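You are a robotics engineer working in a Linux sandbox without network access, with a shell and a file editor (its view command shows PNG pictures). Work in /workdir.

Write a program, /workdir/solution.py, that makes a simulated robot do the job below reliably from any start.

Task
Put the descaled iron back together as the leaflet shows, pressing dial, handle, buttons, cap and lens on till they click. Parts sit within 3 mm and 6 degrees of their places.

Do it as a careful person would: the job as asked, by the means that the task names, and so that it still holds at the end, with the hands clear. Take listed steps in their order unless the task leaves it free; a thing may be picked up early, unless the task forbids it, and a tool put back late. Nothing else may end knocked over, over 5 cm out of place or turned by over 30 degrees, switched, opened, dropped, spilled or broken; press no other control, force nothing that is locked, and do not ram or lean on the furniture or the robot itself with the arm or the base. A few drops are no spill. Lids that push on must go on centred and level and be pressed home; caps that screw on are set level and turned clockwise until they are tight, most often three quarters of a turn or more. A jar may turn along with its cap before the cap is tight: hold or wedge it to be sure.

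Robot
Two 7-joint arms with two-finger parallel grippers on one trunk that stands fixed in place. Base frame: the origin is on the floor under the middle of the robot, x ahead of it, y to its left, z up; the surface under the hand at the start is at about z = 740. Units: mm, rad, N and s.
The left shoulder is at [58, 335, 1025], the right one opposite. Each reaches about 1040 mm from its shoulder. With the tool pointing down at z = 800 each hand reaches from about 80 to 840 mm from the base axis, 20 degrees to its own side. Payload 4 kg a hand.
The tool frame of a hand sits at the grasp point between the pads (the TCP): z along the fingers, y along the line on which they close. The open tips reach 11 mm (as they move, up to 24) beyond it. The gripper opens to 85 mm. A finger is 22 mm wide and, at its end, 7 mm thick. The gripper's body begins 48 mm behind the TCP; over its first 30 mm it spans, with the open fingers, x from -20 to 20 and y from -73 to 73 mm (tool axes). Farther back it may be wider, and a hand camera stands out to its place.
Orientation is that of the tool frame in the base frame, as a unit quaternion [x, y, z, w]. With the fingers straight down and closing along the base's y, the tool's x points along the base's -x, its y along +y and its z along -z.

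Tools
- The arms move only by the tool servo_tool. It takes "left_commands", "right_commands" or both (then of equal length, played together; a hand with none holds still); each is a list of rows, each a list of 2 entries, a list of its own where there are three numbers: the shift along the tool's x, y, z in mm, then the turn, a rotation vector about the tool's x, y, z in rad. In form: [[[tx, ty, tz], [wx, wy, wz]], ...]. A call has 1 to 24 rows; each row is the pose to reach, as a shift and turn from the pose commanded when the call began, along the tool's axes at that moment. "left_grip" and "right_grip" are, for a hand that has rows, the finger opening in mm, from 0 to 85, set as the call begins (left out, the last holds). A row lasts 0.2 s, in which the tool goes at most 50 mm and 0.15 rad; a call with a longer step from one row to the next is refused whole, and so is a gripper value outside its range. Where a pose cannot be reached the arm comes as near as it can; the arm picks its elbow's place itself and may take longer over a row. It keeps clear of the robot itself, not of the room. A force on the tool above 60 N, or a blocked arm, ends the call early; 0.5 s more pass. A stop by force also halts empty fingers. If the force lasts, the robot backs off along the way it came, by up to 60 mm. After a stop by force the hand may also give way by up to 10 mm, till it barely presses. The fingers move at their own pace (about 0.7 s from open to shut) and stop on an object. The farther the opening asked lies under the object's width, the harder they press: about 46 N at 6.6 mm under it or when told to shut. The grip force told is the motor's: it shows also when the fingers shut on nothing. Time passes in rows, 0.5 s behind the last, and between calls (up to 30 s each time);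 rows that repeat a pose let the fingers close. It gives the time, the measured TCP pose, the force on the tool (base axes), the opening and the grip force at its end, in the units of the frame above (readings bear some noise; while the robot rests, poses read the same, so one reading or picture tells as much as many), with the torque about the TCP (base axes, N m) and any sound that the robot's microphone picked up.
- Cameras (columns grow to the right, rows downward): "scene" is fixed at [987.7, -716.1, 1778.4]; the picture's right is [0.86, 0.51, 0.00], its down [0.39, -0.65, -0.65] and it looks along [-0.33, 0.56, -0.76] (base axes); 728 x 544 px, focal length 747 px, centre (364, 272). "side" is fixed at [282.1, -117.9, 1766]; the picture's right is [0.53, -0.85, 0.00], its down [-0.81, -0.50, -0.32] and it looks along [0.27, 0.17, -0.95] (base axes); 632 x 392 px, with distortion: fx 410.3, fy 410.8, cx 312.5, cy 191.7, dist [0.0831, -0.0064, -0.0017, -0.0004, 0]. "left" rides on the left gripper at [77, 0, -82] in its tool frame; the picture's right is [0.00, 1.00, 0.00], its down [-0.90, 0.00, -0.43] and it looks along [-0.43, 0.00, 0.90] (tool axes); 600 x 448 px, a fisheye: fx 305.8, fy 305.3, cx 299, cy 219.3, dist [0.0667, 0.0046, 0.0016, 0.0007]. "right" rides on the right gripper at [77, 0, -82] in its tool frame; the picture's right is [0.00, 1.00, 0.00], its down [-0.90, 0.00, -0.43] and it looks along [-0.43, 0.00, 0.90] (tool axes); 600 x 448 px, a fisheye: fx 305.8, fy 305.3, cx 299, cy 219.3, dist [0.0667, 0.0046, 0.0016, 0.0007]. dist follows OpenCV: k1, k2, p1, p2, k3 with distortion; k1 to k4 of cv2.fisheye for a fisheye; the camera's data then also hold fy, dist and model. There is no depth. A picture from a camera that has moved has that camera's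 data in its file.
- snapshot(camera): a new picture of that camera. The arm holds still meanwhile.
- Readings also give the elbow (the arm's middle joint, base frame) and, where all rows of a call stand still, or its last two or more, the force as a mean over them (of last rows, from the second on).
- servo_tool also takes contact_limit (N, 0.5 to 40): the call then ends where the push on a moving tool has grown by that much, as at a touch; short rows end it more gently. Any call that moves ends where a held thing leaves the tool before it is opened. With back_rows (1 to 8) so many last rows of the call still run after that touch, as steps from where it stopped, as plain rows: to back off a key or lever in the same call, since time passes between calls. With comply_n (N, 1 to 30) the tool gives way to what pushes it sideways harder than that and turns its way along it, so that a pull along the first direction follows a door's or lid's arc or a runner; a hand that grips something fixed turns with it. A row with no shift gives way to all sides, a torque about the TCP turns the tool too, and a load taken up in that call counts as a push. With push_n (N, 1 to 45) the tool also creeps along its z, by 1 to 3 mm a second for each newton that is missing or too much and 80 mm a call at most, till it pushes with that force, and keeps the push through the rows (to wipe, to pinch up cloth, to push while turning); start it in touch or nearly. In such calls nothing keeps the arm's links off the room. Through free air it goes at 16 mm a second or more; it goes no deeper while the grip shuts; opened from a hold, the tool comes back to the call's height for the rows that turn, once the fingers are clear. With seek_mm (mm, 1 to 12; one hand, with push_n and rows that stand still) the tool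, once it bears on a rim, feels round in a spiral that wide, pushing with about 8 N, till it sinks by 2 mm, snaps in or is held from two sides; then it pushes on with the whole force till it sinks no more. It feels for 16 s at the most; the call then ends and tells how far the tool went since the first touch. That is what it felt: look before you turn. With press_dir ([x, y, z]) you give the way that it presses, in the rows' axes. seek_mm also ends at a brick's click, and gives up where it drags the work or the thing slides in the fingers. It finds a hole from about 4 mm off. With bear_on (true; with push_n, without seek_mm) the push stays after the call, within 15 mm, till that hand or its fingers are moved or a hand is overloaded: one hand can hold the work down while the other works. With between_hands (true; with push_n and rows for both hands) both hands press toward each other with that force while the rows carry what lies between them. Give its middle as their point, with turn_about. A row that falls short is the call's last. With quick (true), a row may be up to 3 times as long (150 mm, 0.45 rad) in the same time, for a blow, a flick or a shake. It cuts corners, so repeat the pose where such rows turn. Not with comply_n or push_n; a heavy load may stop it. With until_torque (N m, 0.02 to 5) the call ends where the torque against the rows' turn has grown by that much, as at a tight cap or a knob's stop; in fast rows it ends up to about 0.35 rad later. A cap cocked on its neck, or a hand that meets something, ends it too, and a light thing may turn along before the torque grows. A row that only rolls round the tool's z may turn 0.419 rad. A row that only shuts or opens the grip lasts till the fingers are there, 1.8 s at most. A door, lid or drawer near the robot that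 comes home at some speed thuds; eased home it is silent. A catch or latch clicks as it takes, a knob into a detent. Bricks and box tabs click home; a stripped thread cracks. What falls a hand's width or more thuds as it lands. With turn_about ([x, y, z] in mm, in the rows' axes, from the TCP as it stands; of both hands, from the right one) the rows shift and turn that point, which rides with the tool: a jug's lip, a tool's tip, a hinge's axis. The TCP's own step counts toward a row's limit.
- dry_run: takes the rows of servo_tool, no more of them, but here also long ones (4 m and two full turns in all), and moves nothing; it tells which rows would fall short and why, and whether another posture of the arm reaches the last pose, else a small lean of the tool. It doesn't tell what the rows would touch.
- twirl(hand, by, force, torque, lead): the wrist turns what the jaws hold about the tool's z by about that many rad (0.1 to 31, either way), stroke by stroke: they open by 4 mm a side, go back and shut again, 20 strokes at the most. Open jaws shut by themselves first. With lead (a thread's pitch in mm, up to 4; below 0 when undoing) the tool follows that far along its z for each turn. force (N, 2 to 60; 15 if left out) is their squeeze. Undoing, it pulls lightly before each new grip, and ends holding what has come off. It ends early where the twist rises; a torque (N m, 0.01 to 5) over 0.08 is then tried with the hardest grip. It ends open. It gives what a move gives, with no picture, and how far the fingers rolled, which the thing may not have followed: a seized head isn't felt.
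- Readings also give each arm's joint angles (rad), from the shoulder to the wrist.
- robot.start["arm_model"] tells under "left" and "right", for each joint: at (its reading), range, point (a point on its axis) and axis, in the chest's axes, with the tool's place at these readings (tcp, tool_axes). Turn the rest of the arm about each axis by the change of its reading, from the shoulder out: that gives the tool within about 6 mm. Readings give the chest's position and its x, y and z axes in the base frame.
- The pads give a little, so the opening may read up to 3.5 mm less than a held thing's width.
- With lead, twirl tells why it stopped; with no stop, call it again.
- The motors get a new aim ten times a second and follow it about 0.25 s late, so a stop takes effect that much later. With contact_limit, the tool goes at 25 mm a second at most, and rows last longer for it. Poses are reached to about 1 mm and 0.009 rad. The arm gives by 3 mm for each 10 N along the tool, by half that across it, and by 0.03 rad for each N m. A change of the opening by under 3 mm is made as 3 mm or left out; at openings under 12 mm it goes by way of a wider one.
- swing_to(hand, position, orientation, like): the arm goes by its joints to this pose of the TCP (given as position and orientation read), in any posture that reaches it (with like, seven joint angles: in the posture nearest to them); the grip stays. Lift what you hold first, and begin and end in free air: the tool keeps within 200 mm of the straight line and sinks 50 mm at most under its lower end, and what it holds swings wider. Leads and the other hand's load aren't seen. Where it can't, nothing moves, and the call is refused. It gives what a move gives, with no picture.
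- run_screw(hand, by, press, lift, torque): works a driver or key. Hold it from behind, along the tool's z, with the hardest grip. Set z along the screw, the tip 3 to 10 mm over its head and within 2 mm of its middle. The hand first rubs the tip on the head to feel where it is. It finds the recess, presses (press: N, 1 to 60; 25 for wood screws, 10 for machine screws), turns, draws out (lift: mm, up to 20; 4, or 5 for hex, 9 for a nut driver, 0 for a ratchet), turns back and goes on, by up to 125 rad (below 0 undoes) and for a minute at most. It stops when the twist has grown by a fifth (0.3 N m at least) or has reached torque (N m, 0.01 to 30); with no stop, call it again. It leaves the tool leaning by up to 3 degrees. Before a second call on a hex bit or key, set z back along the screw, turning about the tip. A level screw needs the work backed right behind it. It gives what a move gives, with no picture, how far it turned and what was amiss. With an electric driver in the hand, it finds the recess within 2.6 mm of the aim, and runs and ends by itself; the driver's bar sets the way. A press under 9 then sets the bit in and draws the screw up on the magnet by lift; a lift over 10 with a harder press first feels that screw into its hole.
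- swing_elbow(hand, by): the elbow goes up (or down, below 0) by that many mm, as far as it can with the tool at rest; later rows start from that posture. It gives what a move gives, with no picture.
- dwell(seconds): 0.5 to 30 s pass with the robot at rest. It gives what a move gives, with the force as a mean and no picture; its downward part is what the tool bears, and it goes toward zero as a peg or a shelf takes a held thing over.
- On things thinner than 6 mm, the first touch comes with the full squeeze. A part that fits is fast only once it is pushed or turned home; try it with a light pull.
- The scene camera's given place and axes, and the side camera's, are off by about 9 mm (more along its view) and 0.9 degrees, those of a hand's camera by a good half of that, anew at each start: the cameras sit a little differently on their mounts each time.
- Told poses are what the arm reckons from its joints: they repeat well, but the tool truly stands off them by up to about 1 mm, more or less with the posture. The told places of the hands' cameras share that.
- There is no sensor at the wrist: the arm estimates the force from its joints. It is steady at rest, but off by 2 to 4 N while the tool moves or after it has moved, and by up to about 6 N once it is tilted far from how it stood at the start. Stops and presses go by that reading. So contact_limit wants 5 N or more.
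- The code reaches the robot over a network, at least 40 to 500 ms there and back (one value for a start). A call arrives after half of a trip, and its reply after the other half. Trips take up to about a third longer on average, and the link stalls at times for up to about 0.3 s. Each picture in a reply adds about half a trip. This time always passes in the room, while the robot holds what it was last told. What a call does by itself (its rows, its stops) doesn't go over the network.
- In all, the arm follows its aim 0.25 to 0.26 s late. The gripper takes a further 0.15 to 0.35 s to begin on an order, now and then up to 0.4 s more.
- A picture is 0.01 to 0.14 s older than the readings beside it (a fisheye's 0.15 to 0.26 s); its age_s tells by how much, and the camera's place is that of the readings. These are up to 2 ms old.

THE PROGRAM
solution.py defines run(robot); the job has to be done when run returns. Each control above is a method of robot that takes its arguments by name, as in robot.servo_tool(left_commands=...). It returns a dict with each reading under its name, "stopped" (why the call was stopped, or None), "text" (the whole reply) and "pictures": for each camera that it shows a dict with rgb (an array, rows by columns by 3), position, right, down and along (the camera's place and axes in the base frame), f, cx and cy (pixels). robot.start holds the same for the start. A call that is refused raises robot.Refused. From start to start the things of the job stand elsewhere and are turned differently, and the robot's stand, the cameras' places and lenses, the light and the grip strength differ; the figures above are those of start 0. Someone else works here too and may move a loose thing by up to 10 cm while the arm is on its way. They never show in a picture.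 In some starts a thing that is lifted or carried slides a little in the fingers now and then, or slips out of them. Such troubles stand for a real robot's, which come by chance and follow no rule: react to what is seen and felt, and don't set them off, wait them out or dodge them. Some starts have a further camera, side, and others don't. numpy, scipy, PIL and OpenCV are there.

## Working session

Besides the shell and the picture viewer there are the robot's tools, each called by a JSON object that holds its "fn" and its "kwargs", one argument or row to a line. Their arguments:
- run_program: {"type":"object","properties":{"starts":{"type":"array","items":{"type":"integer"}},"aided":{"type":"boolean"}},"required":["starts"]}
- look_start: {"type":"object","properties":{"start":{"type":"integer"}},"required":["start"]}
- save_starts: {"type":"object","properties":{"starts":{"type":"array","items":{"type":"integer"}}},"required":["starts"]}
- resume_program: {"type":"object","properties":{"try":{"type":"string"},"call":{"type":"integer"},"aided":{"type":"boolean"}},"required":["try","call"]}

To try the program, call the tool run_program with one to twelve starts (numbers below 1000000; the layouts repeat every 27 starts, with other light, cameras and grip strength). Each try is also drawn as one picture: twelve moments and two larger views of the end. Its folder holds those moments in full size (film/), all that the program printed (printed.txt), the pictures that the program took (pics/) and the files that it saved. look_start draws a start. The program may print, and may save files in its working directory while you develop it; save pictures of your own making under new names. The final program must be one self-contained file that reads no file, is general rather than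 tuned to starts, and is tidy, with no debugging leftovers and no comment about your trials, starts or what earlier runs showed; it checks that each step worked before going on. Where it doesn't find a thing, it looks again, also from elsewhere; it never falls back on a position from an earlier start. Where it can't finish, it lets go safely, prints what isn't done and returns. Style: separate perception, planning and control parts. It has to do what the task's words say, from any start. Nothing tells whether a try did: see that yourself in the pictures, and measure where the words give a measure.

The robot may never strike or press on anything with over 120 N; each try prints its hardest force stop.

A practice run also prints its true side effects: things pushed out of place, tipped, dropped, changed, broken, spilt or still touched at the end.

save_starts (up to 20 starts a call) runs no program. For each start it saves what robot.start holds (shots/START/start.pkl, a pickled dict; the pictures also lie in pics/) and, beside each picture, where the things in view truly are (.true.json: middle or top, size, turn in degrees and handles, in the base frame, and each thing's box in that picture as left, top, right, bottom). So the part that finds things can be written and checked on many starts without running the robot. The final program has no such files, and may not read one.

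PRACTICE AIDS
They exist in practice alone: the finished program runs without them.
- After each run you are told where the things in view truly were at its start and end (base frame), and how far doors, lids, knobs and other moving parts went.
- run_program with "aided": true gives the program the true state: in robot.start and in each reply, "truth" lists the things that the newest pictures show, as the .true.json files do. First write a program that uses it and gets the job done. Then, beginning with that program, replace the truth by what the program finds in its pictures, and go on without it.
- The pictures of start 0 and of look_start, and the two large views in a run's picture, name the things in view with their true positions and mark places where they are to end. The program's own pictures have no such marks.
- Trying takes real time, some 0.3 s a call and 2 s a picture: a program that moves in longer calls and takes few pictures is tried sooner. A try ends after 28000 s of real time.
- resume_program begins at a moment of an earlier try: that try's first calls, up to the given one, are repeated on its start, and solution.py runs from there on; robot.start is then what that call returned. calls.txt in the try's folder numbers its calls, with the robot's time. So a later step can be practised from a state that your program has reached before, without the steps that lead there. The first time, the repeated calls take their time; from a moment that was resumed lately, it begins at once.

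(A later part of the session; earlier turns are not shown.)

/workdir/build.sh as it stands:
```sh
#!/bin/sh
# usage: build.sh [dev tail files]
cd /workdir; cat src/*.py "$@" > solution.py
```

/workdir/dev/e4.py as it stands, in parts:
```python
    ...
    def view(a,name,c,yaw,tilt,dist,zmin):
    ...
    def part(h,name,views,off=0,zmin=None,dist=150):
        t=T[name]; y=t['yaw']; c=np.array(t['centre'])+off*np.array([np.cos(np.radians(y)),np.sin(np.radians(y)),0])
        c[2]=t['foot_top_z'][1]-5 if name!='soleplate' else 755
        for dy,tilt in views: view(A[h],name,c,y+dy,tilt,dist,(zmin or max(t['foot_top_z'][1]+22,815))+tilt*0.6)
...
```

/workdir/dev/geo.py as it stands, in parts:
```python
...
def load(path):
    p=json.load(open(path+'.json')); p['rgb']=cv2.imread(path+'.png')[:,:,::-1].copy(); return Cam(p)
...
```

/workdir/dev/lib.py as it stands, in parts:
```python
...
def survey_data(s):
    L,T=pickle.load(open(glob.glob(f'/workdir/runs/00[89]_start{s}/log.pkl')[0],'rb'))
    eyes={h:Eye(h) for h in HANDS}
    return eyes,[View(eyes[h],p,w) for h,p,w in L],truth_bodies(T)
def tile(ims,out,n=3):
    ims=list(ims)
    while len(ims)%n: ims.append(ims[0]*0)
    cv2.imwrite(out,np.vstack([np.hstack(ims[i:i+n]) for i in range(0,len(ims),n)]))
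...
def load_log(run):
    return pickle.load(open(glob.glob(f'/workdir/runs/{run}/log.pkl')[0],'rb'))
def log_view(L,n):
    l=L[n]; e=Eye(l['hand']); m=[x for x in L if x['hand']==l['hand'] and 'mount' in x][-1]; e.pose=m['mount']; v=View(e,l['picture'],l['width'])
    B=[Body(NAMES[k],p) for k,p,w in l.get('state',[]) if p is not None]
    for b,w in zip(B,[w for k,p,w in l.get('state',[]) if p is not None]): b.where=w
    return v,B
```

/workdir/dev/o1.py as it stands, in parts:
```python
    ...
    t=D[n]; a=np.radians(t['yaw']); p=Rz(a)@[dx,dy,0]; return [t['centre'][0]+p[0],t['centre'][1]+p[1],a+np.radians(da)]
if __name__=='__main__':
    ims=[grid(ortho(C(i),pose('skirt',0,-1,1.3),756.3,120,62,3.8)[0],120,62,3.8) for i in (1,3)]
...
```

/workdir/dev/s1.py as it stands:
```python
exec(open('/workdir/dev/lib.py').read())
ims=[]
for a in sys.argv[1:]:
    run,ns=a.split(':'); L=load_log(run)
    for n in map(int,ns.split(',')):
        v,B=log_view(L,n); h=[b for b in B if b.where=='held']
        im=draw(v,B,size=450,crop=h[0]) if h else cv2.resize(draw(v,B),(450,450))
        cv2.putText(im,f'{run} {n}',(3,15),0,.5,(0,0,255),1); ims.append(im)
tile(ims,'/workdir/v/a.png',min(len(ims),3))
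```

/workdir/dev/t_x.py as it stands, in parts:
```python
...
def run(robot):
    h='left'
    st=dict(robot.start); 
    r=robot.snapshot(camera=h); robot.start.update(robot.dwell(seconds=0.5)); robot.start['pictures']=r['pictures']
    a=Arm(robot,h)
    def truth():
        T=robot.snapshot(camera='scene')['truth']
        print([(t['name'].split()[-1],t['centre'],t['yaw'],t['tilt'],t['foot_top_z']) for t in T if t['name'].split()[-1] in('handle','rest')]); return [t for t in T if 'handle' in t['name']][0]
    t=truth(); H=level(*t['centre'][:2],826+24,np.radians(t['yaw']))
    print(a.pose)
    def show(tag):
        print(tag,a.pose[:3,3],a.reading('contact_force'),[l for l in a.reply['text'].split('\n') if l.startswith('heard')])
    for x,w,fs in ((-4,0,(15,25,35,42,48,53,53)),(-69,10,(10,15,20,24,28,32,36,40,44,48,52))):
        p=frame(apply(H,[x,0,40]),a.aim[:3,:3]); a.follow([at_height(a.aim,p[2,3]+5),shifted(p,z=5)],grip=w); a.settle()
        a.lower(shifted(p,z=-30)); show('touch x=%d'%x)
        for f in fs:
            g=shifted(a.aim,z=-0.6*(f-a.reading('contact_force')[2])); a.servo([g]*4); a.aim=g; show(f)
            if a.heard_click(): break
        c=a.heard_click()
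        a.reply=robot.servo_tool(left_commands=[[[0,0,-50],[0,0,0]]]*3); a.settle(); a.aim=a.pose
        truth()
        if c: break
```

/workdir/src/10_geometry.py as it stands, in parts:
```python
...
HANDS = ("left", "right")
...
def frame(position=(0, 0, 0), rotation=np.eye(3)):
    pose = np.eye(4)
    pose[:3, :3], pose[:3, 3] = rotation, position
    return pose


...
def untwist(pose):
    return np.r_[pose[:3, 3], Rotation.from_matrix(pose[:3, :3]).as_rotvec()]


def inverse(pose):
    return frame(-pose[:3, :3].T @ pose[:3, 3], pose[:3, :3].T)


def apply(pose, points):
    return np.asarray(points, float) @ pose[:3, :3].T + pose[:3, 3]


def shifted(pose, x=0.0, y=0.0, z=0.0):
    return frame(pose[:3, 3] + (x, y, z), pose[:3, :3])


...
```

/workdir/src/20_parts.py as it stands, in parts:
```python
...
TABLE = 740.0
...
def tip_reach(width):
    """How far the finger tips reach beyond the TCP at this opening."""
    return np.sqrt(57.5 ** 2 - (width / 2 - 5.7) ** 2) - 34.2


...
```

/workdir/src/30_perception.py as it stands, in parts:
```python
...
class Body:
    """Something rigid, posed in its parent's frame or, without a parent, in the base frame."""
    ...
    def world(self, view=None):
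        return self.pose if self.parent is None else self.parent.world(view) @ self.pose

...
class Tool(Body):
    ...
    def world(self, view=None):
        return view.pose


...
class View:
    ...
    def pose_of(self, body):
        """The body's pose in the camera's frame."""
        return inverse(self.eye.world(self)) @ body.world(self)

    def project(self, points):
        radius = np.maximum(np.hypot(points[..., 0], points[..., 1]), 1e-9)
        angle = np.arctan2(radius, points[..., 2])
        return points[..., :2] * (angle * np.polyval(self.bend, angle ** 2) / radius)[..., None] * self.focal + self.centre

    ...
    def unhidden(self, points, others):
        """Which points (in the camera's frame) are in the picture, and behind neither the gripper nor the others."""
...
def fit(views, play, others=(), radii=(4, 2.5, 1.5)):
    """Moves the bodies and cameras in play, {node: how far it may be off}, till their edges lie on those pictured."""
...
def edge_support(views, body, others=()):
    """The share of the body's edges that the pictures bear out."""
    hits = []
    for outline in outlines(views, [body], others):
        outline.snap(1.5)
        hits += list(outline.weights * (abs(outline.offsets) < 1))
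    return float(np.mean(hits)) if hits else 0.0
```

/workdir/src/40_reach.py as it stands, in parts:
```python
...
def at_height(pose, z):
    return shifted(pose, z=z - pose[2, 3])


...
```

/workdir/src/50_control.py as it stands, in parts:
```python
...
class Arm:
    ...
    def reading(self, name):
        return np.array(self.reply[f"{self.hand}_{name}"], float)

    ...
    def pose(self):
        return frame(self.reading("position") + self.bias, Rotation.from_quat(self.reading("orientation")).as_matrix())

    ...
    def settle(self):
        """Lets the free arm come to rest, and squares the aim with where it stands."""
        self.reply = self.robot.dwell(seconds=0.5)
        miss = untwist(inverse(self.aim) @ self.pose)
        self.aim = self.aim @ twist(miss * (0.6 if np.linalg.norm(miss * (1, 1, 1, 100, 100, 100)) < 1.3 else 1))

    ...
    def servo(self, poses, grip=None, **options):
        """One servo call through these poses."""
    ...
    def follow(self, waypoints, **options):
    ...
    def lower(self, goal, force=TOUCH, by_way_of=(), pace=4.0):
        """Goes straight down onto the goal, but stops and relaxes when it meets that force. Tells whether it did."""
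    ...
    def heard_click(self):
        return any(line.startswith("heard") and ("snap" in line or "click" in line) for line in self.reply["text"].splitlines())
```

{"fn": "resume_program", "kwargs": {
  "try": "012_start0",
  "call": 302,
  "aided": true
}}

```text
start 0: the program ran to its end; ended at 566 s after 33 calls; force stops 0; side effects: none; picture: runs/014_start0/film.png
truly, at the start (base frame, mm): steel iron soleplate middle [656.0, 58.0, 762.0], turned -92.0 degrees; cream thermostat middle [630.0, -149.0, 759.0], turned -167.0 degrees; red steam seal middle [449.0, 216.0, 756.0], turned 25.0 degrees; dark heat skirt middle [662.0, 266.0, 748.0], turned -2.0 degrees; teal water tank middle [744.0, -214.0, 767.0], turned 159.0 degrees; white heel rest middle [714.0, 461.0, 772.0], turned -117.0 degrees; white piston pump middle [491.0, 86.0, 777.0], turned -91.0 degrees; white piston pump middle [490.0, 36.0, 777.0], turned -91.0 degrees; green anti-scale rod middle [489.0, -15.0, 796.0], turned -91.0 degrees; yellow heat dial middle [530.0, -163.0, 747.0], turned 136.0 degrees; iron handle middle [482.0, 342.0, 755.0], turned 94.0 degrees; blue pump button middle [580.0, -342.0, 747.0], turned -123.0 degrees; blue pump button middle [536.0, -338.0, 747.0], turned 68.0 degrees; white filler cap middle [780.0, -52.0, 748.0], turned 98.0 degrees; orange pilot lens middle [567.0, 46.0, 747.0], turned -121.0 degrees; wooden parts rack middle [491.0, 61.0, 760.0], turned -91.0 degrees
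truly, at the end (base frame, mm): steel iron soleplate middle [660.0, 58.0, 762.0], turned -92.0 degrees; dark heat skirt middle [660.0, 60.0, 764.0], turned -91.0 degrees; teal water tank middle [660.0, 14.0, 799.0], turned -91.0 degrees; white heel rest middle [662.0, 149.0, 805.0], turned -91.0 degrees; white piston pump middle [648.0, 39.0, 827.0], turned -46.0 degrees; green anti-scale rod middle [488.0, -14.0, 796.0], turned -91.0 degrees; yellow heat dial middle [662.0, 97.0, 783.0], turned 91.0 degrees; iron handle middle [661.0, 80.0, 842.0], turned -91.0 degrees; blue pump button middle [580.0, -342.0, 747.0], turned -123.0 degrees; blue pump button middle [536.0, -338.0, 747.0], turned 68.0 degrees; white filler cap middle [780.0, -52.0, 748.0], turned 98.0 degrees; orange pilot lens middle [567.0, 46.0, 747.0], turned -121.0 degrees; wooden parts rack middle [490.0, 61.0, 760.0], turned -91.0 degrees; leaflet middle [919.0, 122.0, 873.0], turned -89.0 degrees
[('rest', [661.0, 149.0, 805.0], -91.0, 1, [772.0, 837.0]), ('handle', [660.0, 80.0, 842.0], -91.0, 1, [826.0, 857.0])]
[[  0.    1.   -0.  658.5]
 [  1.   -0.   -0.   83.4]
 [ -0.    0.   -1.  894.7]
 [  0.    0.    0.    1. ]]
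touch x=-4 [660.2  83.4 874.4] [-0.5 -1.6 -0.2] []
15 [660.3  83.5 874.2] [-2.7 -1.1 10.5] []
25 [660.3  83.4 873.5] [-5.1  0.2 21.5] []
35 [660.4  83.4 873.4] [-8.8  1.7 32.3] []
42 [660.6  83.4 873.4] [-10.5   3.2  40. ] []
48 [660.8  83.4 873.4] [-12.9   4.1  46.9] []
53 [661.3  83.6 873.4] [-15.2   5.   52.1] []
53 [661.5  83.5 873.4] [-14.9   4.9  52. ] []
[('rest', [662.0, 149.0, 805.0], -91.0, 1, [772.0, 837.0]), ('handle', [661.0, 80.0, 842.0], -91.0, 1, [826.0, 857.0])]
touch x=-69 [662.  149.8 875.1] [ 0.8 -0.3  2.7] []
10 [661.8 150.  874.6] [-0.4  0.4  7.5] []
15 [662.2 150.  874. ] [-2.1  1.4 12.3] []
20 [662.3 150.3 873.8] [-4.1  2.3 18.1] []
24 [662.4 150.4 873.8] [-5.5  2.5 22.2] []
28 [662.5 150.3 873.8] [-6.   3.2 27.5] []
32 [662.6 150.3 873.7] [-6.7  3.6 30.1] []
36 [662.8 150.2 873.6] [-8.5  4.1 35.5] []
40 [663.  150.2 873.6] [-9.9  4.3 39.7] []
44 [663.2 150.1 873.5] [-10.7   4.7  42.4] []
48 [662.4 149.9 873.5] [-14.5   6.4  48.2] []
52 [662.7 149.9 873.5] [-14.8   6.3  50.9] []
[('rest', [662.0, 149.0, 805.0], -91.0, 1, [772.0, 837.0]), ('handle', [661.0, 80.0, 842.0], -91.0, 1, [826.0, 857.0])]
```

```bash
cd /workdir && python3 - <<'E'
s=open('dev/t_x.py').read()
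a=s.index('    for x,w,fs in')
s=s[:a]+'''    def goto(x,y=0,w=0):
        p=frame(apply(H,[x,y,36]),a.aim[:3,:3]); a.follow([at_height(a.aim,p[2,3]),p],grip=w); a.settle(); return p
    def heights():
        out=[]
        for x,y in ((-80,0),(-54,0),(-4,0),(25,0),(55,18),(55,-18)):
            p=goto(x,y); a.lower(shifted(p,z=-20),5,pace=1.5); a.settle(); out.append(round(a.pose[2,3],1))
        print('heights',out)
    heights()
    for x,fs in ((-54,(15,22,30,38,45)),):
        p=goto(x); a.lower(shifted(p,z=-30)); show('touch x=%d'%x); c=False
        for f in fs:
            g=shifted(a.aim,z=-0.6*(f-a.reading('contact_force')[2])); a.servo([g]*4); a.aim=g; show(f); c=a.heard_click()
            if c: break
            for d in ((1,0),(-1,0),(0,1),(0,-1)):
                a.servo([shifted(g,*(H[:3,:3]@[d[0]*2.5,d[1]*2.5,0]))]*2+[g]); a.aim=g; c=a.heard_click()
                if c: show(d); break
            if c: break
        a.reply=robot.servo_tool(left_commands=[[[0,0,-50],[0,0,0]]]*3); a.settle(); a.aim=a.pose
        truth()
    heights()
'''
s=s.replace("    print(a.pose)\n","")
open('dev/t_x.py','w').write(s)
E
./build.sh dev/t_x.py
```

```text
(no output)
```

{"fn": "resume_program", "kwargs": {
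  "try": "012_start0",
  "call": 302,
  "aided": true
}}

```text
start 0: the program ran to its end; ended at 643 s after 78 calls; force stops 0; side effects: ir handle is still touched; picture: runs/015_start0/film.png
truly, at the start (base frame, mm): steel iron soleplate middle [656.0, 58.0, 762.0], turned -92.0 degrees; cream thermostat middle [630.0, -149.0, 759.0], turned -167.0 degrees; red steam seal middle [449.0, 216.0, 756.0], turned 25.0 degrees; dark heat skirt middle [662.0, 266.0, 748.0], turned -2.0 degrees; teal water tank middle [744.0, -214.0, 767.0], turned 159.0 degrees; white heel rest middle [714.0, 461.0, 772.0], turned -117.0 degrees; white piston pump middle [491.0, 86.0, 777.0], turned -91.0 degrees; white piston pump middle [490.0, 36.0, 777.0], turned -91.0 degrees; green anti-scale rod middle [489.0, -15.0, 796.0], turned -91.0 degrees; yellow heat dial middle [530.0, -163.0, 747.0], turned 136.0 degrees; iron handle middle [482.0, 342.0, 755.0], turned 94.0 degrees; blue pump button middle [580.0, -342.0, 747.0], turned -123.0 degrees; blue pump button middle [536.0, -338.0, 747.0], turned 68.0 degrees; white filler cap middle [780.0, -52.0, 748.0], turned 98.0 degrees; orange pilot lens middle [567.0, 46.0, 747.0], turned -121.0 degrees; wooden parts rack middle [491.0, 61.0, 760.0], turned -91.0 degrees
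truly, at the end (base frame, mm): steel iron soleplate middle [660.0, 59.0, 762.0], turned -92.0 degrees; dark heat skirt middle [660.0, 61.0, 764.0], turned -92.0 degrees; teal water tank middle [659.0, 15.0, 799.0], turned -91.0 degrees; white heel rest middle [663.0, 149.0, 804.0], turned -91.0 degrees; white piston pump middle [672.0, 40.0, 827.0], turned -92.0 degrees; green anti-scale rod middle [488.0, -14.0, 796.0], turned -91.0 degrees; yellow heat dial middle [662.0, 98.0, 783.0], turned 90.0 degrees; iron handle middle [661.0, 80.0, 841.0], turned -91.0 degrees; blue pump button middle [580.0, -342.0, 747.0], turned -123.0 degrees; blue pump button middle [536.0, -338.0, 747.0], turned 68.0 degrees; white filler cap middle [780.0, -52.0, 748.0], turned 98.0 degrees; orange pilot lens middle [567.0, 46.0, 747.0], turned -121.0 degrees; wooden parts rack middle [490.0, 61.0, 760.0], turned -91.0 degrees; leaflet middle [919.0, 122.0, 873.0], turned -89.0 degrees
[('rest', [661.0, 149.0, 805.0], -91.0, 1, [772.0, 837.0]), ('handle', [660.0, 80.0, 842.0], -91.0, 1, [826.0, 857.0])]
heights [np.float64(880.5), np.float64(874.8), np.float64(874.4), np.float64(873.9), np.float64(873.6), np.float64(873.6)]
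touch x=-54 [661.2 134.  874.7] [ 0.3 -1.2  1. ] []
15 [661.5 134.1 873.6] [-4.2  0.5 11.5] []
22 [662.  134.  873.6] [-4.8  1.  19.2] []
30 [662.2 133.8 873.7] [-6.3  1.4 28.3] []
38 [662.7 133.7 873.4] [-10.2   1.8  35.8] []
45 [663.3 134.3 873.2] [-11.2   4.2  43.6] ['heard: snap']
[('rest', [663.0, 149.0, 804.0], -91.0, 0, [772.0, 837.0]), ('handle', [662.0, 80.0, 841.0], -91.0, 0, [826.0, 856.0])]
heights [np.float64(879.3), np.float64(873.4), np.float64(873.4), np.float64(873.2), np.float64(873.2), np.float64(873.2)]
```

```bash
cd /workdir
cat > dev/hd.py <<'E'
exec(open('/workdir/dev/lib.py').read())
def grid_scores(view, outline_pts, tang, poses):
    gx,gy=cv2.Sobel(view.lab,cv2.CV_32F,1,0,ksize=3,scale=1/8),cv2.Sobel(view.lab,cv2.CV_32F,0,1,ksize=3,scale=1/8)
def held_cases(runs):
    for r in runs:
        L=load_log(r)
        for n,l in enumerate(L):
            if any(w=='held' and p is not None for k,p,w in l.get('state',[])):
                v,B=log_view(L,n); b=[b for b in B if b.where=='held'][0]
                yield r,n,v,b,l
if __name__=='__main__':
  for r,n,v,b,l in held_cases(['012_start0','012_start1']):
    intool=inverse(v.pose)@b.pose; w=l['width']
    pads=Body(None,frame((0,0,tip_reach(w)-7)),v.eye.parent); part=Body(b.kind,inverse(pads.pose)@intool,pads)
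    fit([v],{pads:(0.6,0.6,0.6,0.003,0.01,0.01),part:(0,)*6},radii=(2.5,1.5)); p0=pads.pose; f0=part.world(v); s0=edge_support([v],part)
    fit([v],{pads:(3,0.6,3,0.003,0.06,0.01),part:(0,)*6},radii=(2.5,1.5,1.5,1.5))
    d=untwist(inverse(f0)@part.world(v)); dt=inverse(v.pose)[:3,:3]@(part.world(v)-f0)[:3,3]
    print(r[-2:],n,b.kind.name[:6].ljust(6),'sup %.2f %.2f'%(s0,edge_support([v],part)),'foot',dt.round(1),'pitch %.1f'%np.degrees(untwist(inverse(p0)@pads.pose)[4]),end=' | ' if n%2 else '\n')
E
python3 dev/hd.py | cut -c1-170
```

```text
t0 14 thermo sup 0.81 0.82 foot [ 0. -0. -0.] pitch -0.0
t0 15 thermo sup 0.80 0.80 foot [-0.1  0.   0.1] pitch -0.1 | t0 16 thermo sup 0.82 0.83 foot [-0.   0.   0.1] pitch 0.0
t0 20 seal   sup 0.69 0.64 foot [-0.1  0.1  0.2] pitch 0.3
t0 21 seal   sup 0.50 0.49 foot [ 0.   0.  -0.1] pitch 0.1 | t0 22 seal   sup 0.52 0.56 foot [ 0.1 -0.  -0.3] pitch -0.5
t0 26 skirt  sup 0.79 0.78 foot [ 0.   0.  -0.1] pitch 0.1
t0 27 skirt  sup 0.87 0.86 foot [ 0.  0. -0.] pitch 0.0 | t0 28 skirt  sup 0.80 0.80 foot [ 0.  0. -0.] pitch 0.0
t0 32 tank   sup 0.76 0.76 foot [ 0. -0. -0.] pitch 0.0
t0 33 tank   sup 0.77 0.77 foot [-0. -0.  0.] pitch -0.0 | t0 34 tank   sup 0.73 0.73 foot [-0. -0.  0.] pitch -0.0
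t0 38 heel r sup 0.49 0.50 foot [ 0.  -0.  -0.3] pitch -0.3
t0 39 heel r sup 0.51 0.54 foot [ 0.  -0.  -0.2] pitch -0.2 | t0 40 heel r sup 0.52 0.54 foot [-0.1 -0.  -0.2] pitch -0.3
t0 44 dial   sup 0.45 0.50 foot [ 0.6  0.  -0.2] pitch 1.3
t0 45 dial   sup 0.30 0.43 foot [ 0.4  0.1 -1.1] pitch -0.9 | t0 46 dial   sup 0.16 0.18 foot [ 0.2 -0.  -0.5] pitch 0.0
t0 50 pump   sup 0.86 0.84 foot [ 0.2 -0.  -0.5] pitch -0.2
t0 51 pump   sup 0.77 0.81 foot [ 1.1 -0.  -2.1] pitch -0.7 | t0 52 pump   sup 0.85 0.86 foot [ 0.7 -0.  -1.4] pitch -0.6
t0 56 pump   sup 0.77 0.79 foot [ 0.8  0.  -1.6] pitch -0.5
t0 57 pump   sup 0.82 0.82 foot [ 0.  -0.  -0.2] pitch -0.2 | t0 58 pump   sup 0.86 0.86 foot [ 0.5 -0.  -0.9] pitch -0.3
t0 62 handle sup 0.85 0.85 foot [ 0. -0. -0.] pitch 0.0
t0 63 handle sup 0.85 0.85 foot [-0. -0.  0.] pitch -0.0 | t0 64 handle sup 0.78 0.78 foot [-0. -0.  0.] pitch -0.0
t0 68 button sup 0.64 0.64 foot [-0.7 -0.1  1. ] pitch -1.0
t0 69 button sup 0.69 0.68 foot [-0.7 -0.1  0.8] pitch -0.9 | t0 70 button sup 0.66 0.66 foot [-0.5 -0.   0.7] pitch 0.0
t0 74 button sup 0.68 0.72 foot [-0.9 -0.2  0.9] pitch -1.5
t0 75 button sup 0.68 0.68 foot [-0.4 -0.1  0.4] pitch -0.8 | t0 76 button sup 0.66 0.65 foot [-0.5 -0.1  0.6] pitch -0.5
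t0 80 rod    sup 0.72 0.72 foot [ 0.2 -0.  -0.7] pitch -0.2
t0 81 rod    sup 0.57 0.56 foot [-0.5  0.  -0.1] pitch -0.3 | t0 82 rod    sup 0.41 0.41 foot [-0.3 -0.1 -0.1] pitch -0.2
t0 86 lens   sup 0.74 0.95 foot [-1.   0.2  1.7] pitch 2.5
t0 87 lens   sup 0.89 0.93 foot [-1.   0.   1.7] pitch 2.1 | t0 88 lens   sup 0.74 0.94 foot [-1.  -0.1  1.5] pitch 2.2
t0 92 cap    sup 0.44 0.49 foot [ 0.5 -0.  -0.7] pitch -0.0
t0 93 cap    sup 0.53 0.51 foot [ 0.2 -0.  -0.3] pitch 1.0 | t0 94 cap    sup 0.35 0.36 foot [ 0.7 -0.1 -0.9] pitch 0.5
t1 14 thermo sup 0.81 0.81 foot [ 0.  -0.  -0.1] pitch -0.1
t1 15 thermo sup 0.87 0.87 foot [ 0.  -0.  -0.1] pitch -0.1 | t1 16 thermo sup 0.93 0.93 foot [-0.   0.   0.1] pitch 0.1
t1 20 seal   sup 0.63 0.63 foot [-0.1  0.   0.2] pitch 0.2
t1 21 seal   sup 0.61 0.62 foot [-0. -0. -0.] pitch -0.2 | t1 22 seal   sup 0.62 0.64 foot [-0.1 -0.   0. ] pitch -0.2
t1 26 skirt  sup 0.76 0.76 foot [ 0.  -0.  -0.1] pitch 0.2
t1 27 skirt  sup 0.77 0.75 foot [ 0. -0. -0.] pitch 0.1 | t1 28 skirt  sup 0.76 0.75 foot [ 0. -0. -0.] pitch 0.1
t1 32 tank   sup 0.85 0.85 foot [-0.  0. -0.] pitch -0.0
t1 33 tank   sup 0.79 0.79 foot [ 0.   0.  -0.1] pitch -0.1 | t1 34 tank   sup 0.76 0.76 foot [0. 0. 0.] pitch 0.0
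t1 38 heel r sup 0.50 0.50 foot [ 0. -0. -0.] pitch -0.0
t1 39 heel r sup 0.42 0.42 foot [-0. -0.  0.] pitch -0.1 | t1 40 heel r sup 0.44 0.44 foot [-0.  -0.   0.2] pitch 0.2
t1 44 dial   sup 0.36 0.51 foot [-0.5  0.1  0.5] pitch -3.7
t1 45 dial   sup 0.45 0.51 foot [-0.4  0.2  0.3] pitch -2.7 | t1 46 dial   sup 0.23 0.37 foot [-0.3  0.2 -1.2] pitch -4.3
t1 50 pump   sup 0.64 0.66 foot [ 0.4 -0.  -0.3] pitch 0.2
t1 51 pump   sup 0.84 0.82 foot [ 0.2 -0.  -1. ] pitch -0.7 | t1 52 pump   sup 0.85 0.83 foot [ 0.3 -0.  -0.9] pitch -0.6
t1 56 pump   sup 0.81 0.81 foot [ 0.6 -0.1 -1.4] pitch -0.7
t1 57 pump   sup 0.86 0.89 foot [-0.1 -0.   0. ] pitch -0.1 | t1 58 pump   sup 0.86 0.86 foot [ 0.  -0.  -0.1] pitch -0.0
t1 62 handle sup 0.96 0.96 foot [ 0. -0. -0.] pitch 0.0
t1 63 handle sup 0.90 0.90 foot [-0. -0.  0.] pitch -0.0 | t1 64 handle sup 0.93 0.93 foot [ 0. -0. -0.] pitch 0.0
t1 68 button sup 0.74 0.90 foot [-0.9  0.1  1.7] pitch 2.0
t1 69 button sup 0.70 0.88 foot [-0.6  0.   1.1] pitch 2.5 | t1 70 button sup 0.67 0.75 foot [-0.1  0.   0.4] pitch 2.5
```

```bash
cd /workdir && sed -i 's/size=450/size=SZ/; s/(450,450)/(SZ,SZ)/; s/min(len(ims),3)/min(len(ims),NC)/; 1a import os; SZ=int(os.environ.get("SZ",450)); NC=int(os.environ.get("NC",3))' dev/s1.py && SZ=380 NC=4 python3 dev/s1.py 012_start0:44,92,94,68,86,50,20,38 012_start1:44,46,68,50
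```

```text
(no output)
```

View /workdir/v/a.png

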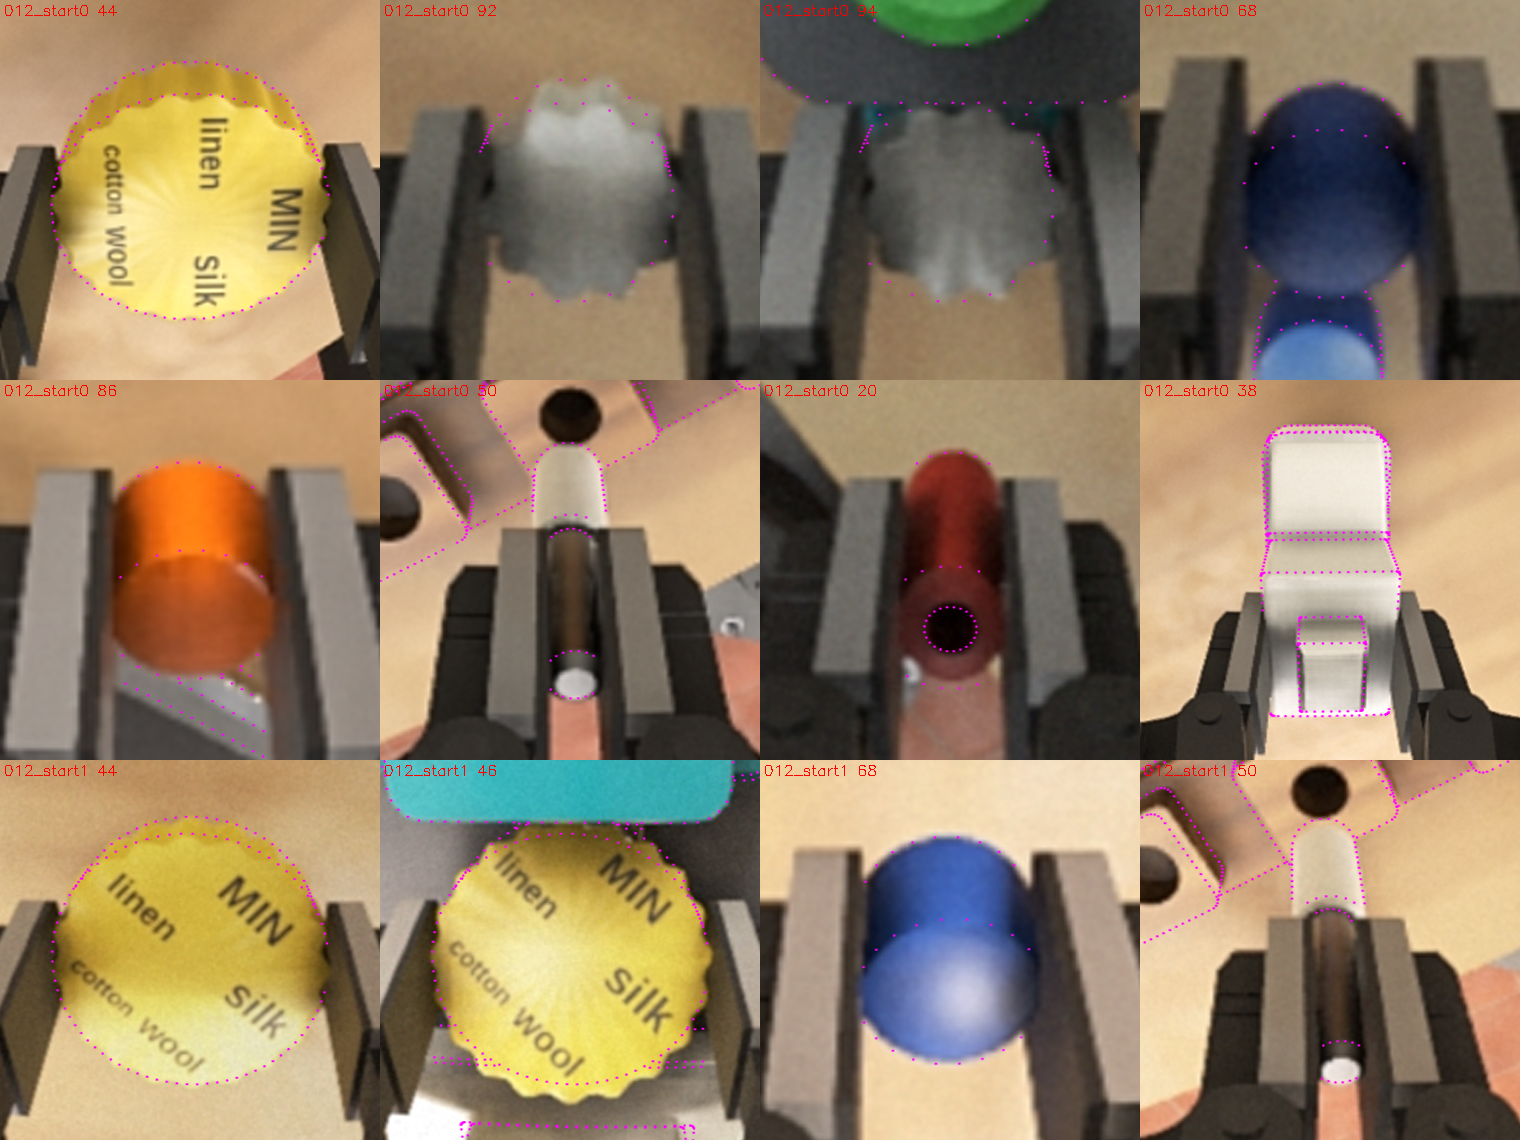

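```bash
cd /workdir && python3 - <<'E'
import json,glob,pickle
import numpy as np
known=('soleplate','thermostat','seal','skirt','tank','rest','pump','rod','dial','handle','button','cap','lens','rack')
for s in range(14):
    o={}
    for f in glob.glob(f'/workdir/shots/{s}/pics/*.true.json'):
        T=json.load(open(f)); T=T if isinstance(T,list) else T.get('things',T)
        for t in T:
            if t['name'].split()[-1] not in known: o[t['name']]=t
    for f in glob.glob(f'/workdir/runs/0*_start{s}/log.pkl'):
        if '/012_' in f:
            for l in pickle.load(open(f,'rb')):
                for t in l['truth'] or []:
                    if t['name'].split()[-1] not in known: o[t['name']]=t
    if o: print(s,[{k:v for k,v in t.items() if k!='box'} for t in o.values()])
E
cat > dev/sc.py <<'E'
exec(open('/workdir/dev/lib.py').read())
ims=[]
for s in range(14):
    im=cv2.imread(glob.glob(f'/workdir/shots/{s}/pics/*scene.png')[0]); im=cv2.resize(im[20:544,130:728],(400,350),interpolation=cv2.INTER_AREA); cv2.putText(im,str(s),(5,20),0,.7,(0,0,255),2); ims.append(im)
tile(ims,'/workdir/v/a.png',5)
E
python3 dev/sc.py
```

```text
0 [{'name': 'leaflet', 'centre': [919.0, 122.0, 873.0], 'size': [420.0, 193.0, 265.0], 'yaw': -89.0, 'tilt': 0, 'foot_top_z': [740.0, 1005.0]}, {'name': 'mug', 'centre': [1060.0, 550.0, 787.0], 'size': [116.0, 78.0, 95.0], 'yaw': 50.0, 'tilt': 0, 'foot_top_z': [740.0, 835.0], 'handles': [[1094.0, 591.0, 795.0]]}]
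1 [{'name': 'mug', 'centre': [1060.0, 600.0, 787.0], 'size': [116.0, 78.0, 95.0], 'yaw': 50.0, 'tilt': 0, 'foot_top_z': [740.0, 835.0], 'handles': [[1095.0, 641.0, 795.0]]}, {'name': 'lint roller', 'centre': [1060.0, -420.0, 766.0], 'size': [217.0, 51.0, 51.0], 'yaw': -76.0, 'tilt': 0, 'foot_top_z': [740.0, 791.0], 'handles': [[1046.0, -365.0, 766.0]]}]
2 [{'name': 'leaflet', 'centre': [925.0, 259.0, 873.0], 'size': [420.0, 193.0, 265.0], 'yaw': -77.0, 'tilt': 0, 'foot_top_z': [740.0, 1005.0]}]
13 [{'name': 'leaflet', 'centre': [824.0, 151.0, 873.0], 'size': [420.0, 193.0, 265.0], 'yaw': -94.0, 'tilt': 0, 'foot_top_z': [740.0, 1005.0]}, {'name': 'lint roller', 'centre': [960.0, -420.0, 766.0], 'size': [217.0, 51.0, 51.0], 'yaw': -76.0, 'tilt': 0, 'foot_top_z': [740.0, 791.0], 'handles': [[946.0, -365.0, 766.0]]}]
```

View /workdir/v/a.png

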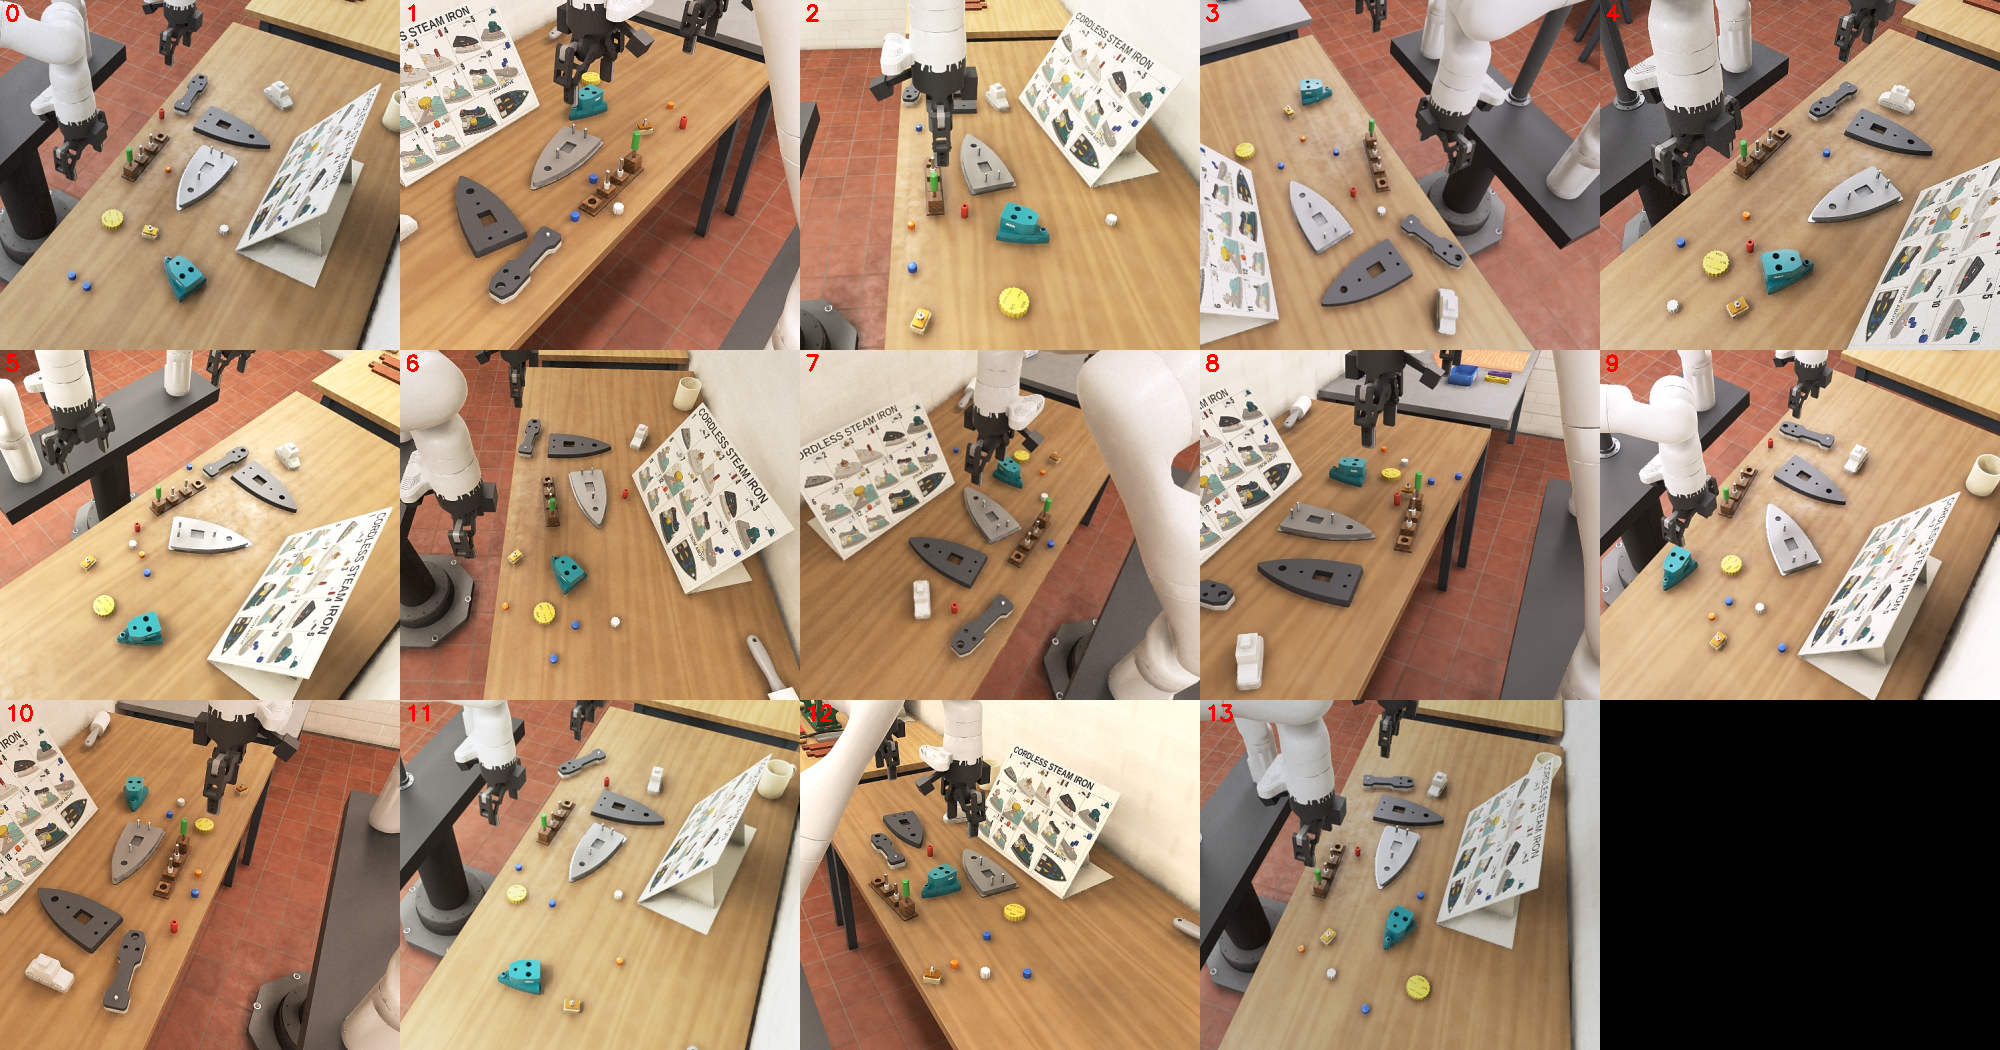

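```bash
cd /workdir
cat > dev/col.py <<'E'
exec(open('/workdir/dev/lib.py').read())
cal=pickle.load(open('/workdir/dev/cal.pkl','rb'))
SP={'soleplate':[(-75,0,16),(25,20,16),(25,-20,16),(75,0,16),(-40,32,16),(-40,-32,16)],'skirt':[(-75,0,16),(25,20,16),(25,-20,16),(75,0,16),(-40,32,16),(-40,-32,16)],
'tank':[(-42,0,54),(-8,12,54),(-8,-12,54),(-30,33,24),(-30,-33,24)],'heel rest':[(0,0,65),(0,35,24),(0,-35,24),(0,16,54)],'handle':[(-30,0,24),(0,0,24),(25,0,24),(-78,10,24)],
'dial':[(0,0,15),(10,10,15),(-10,10,15),(0,-10,15)],'thermostat':[(11,0,20),(-11,0,20),(11,5,20),(-11,-5,20)],'seal':[(5,0,32),(-5,0,32),(0,5,32),(0,-5,32)],'button':[(0,0,15),(3,3,15),(-3,-3,15)],
'lens':[(0,0,14),(3,3,14),(-3,-3,14)],'cap':[(0,0,16),(3,3,16),(-3,-3,16)],'rod':[(0,0,99),(3,3,99),(-3,-3,99)],'rack':[(-50,0,6),(50,0,6),(0,0,6),(-75,11,22)]}
D={k:[] for k in SP}; TB=[]; TT=[]
for s in range(14):
    eyes,V,B=survey_data(s)
    for h in HANDS: eyes[h].pose=cal[s][0][h]
    for b,p in zip(B,cal[s][1]): b.pose=p if isinstance(p,np.ndarray) else b.pose
    for v in V:
        g=np.mgrid[420:800:8,-450:500:8].reshape(2,-1).T; P=apply(inverse(v.eye.world(v)),np.c_[g,np.full(len(g),TABLE)]); P=P[P[:,2]>0]; P=P[v.unhidden(P,[])]
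        rgb=cv2.GaussianBlur(v.rgb,(0,0),1); px=v.project(P).round().astype(int); c=np.log(rgb[px[:,1],px[:,0]]+.02); t=np.median(c,0); TB.append(np.exp(t)); TT.append((c-t)[::20])
        for b in B:
            if b.kind.name in SP:
                P=apply(v.pose_of(b),SP[b.kind.name]); ok=v.unhidden(P,[o for o in B if o is not b])
                if ok.all():
                    px=v.project(P).round().astype(int); D[b.kind.name].append(np.median(np.log(rgb[px[:,1],px[:,0]]+.02),0)-t)
M=np.array([[1/3,1/3,1/3],[1,-1,0],[0,1,-1]])
print('table rgb',np.percentile(TB,[0,10,50,90,100],axis=0).T)
D['table']=np.vstack(TT)
for k,d in D.items():
    d=np.array(d)@M.T; q=np.percentile(d,[3,50,97],axis=0); print(k.ljust(10),len(d),'bright',q[:,0],'r-g',q[:,1],'g-b',q[:,2])
E
python3 dev/col.py
```

```text
table rgb [[0.55 0.68 0.79 0.89 0.99]
 [0.46 0.56 0.64 0.75 0.89]
 [0.36 0.42 0.47 0.55 0.77]]
soleplate  84 bright [0.07 0.19 0.36] r-g [-0.2  -0.16 -0.12] g-b [-0.31 -0.28 -0.23]
skirt      80 bright [-0.37 -0.21 -0.02] r-g [-0.22 -0.17 -0.1 ] g-b [-0.34 -0.29 -0.24]
tank       86 bright [-0.3  -0.07  0.17] r-g [-1.23 -0.97 -0.47] g-b [-0.39 -0.35 -0.29]
heel rest  68 bright [-0.17  0.41  0.54] r-g [-0.24 -0.18 -0.04] g-b [-0.34 -0.28 -0.14]
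handle     61 bright [-0.27 -0.1   0.04] r-g [-0.22 -0.17 -0.1 ] g-b [-0.35 -0.29 -0.24]
dial       97 bright [0.1  0.22 0.36] r-g [-0.19 -0.16 -0.12] g-b [-0.12  0.23  0.49]
thermostat 91 bright [-0.36 -0.05  0.43] r-g [-0.18  0.01  0.19] g-b [-0.18  0.37  0.66]
seal       92 bright [-0.39 -0.2  -0.03] r-g [0.16 0.49 0.63] g-b [-0.15 -0.1  -0.02]
button     192 bright [-0.15  0.04  0.23] r-g [-0.64 -0.48 -0.23] g-b [-0.81 -0.64 -0.43]
lens       101 bright [-0.11  0.1   0.27] r-g [-0.1   0.03  0.19] g-b [-0.12  0.16  0.69]
cap        97 bright [0.28 0.41 0.56] r-g [-0.23 -0.19 -0.07] g-b [-0.37 -0.31 -0.15]
rod        70 bright [-0.15  0.02  0.21] r-g [-0.78 -0.56 -0.36] g-b [-0.05  0.14  0.31]
rack       55 bright [-0.99 -0.47 -0.07] r-g [-0.13  0.04  0.16] g-b [-0.18 -0.08  0.01]
table      28242 bright [-0.78 -0.    0.28] r-g [-0.23 -0.01  0.09] g-b [-0.32 -0.01  0.11]
```

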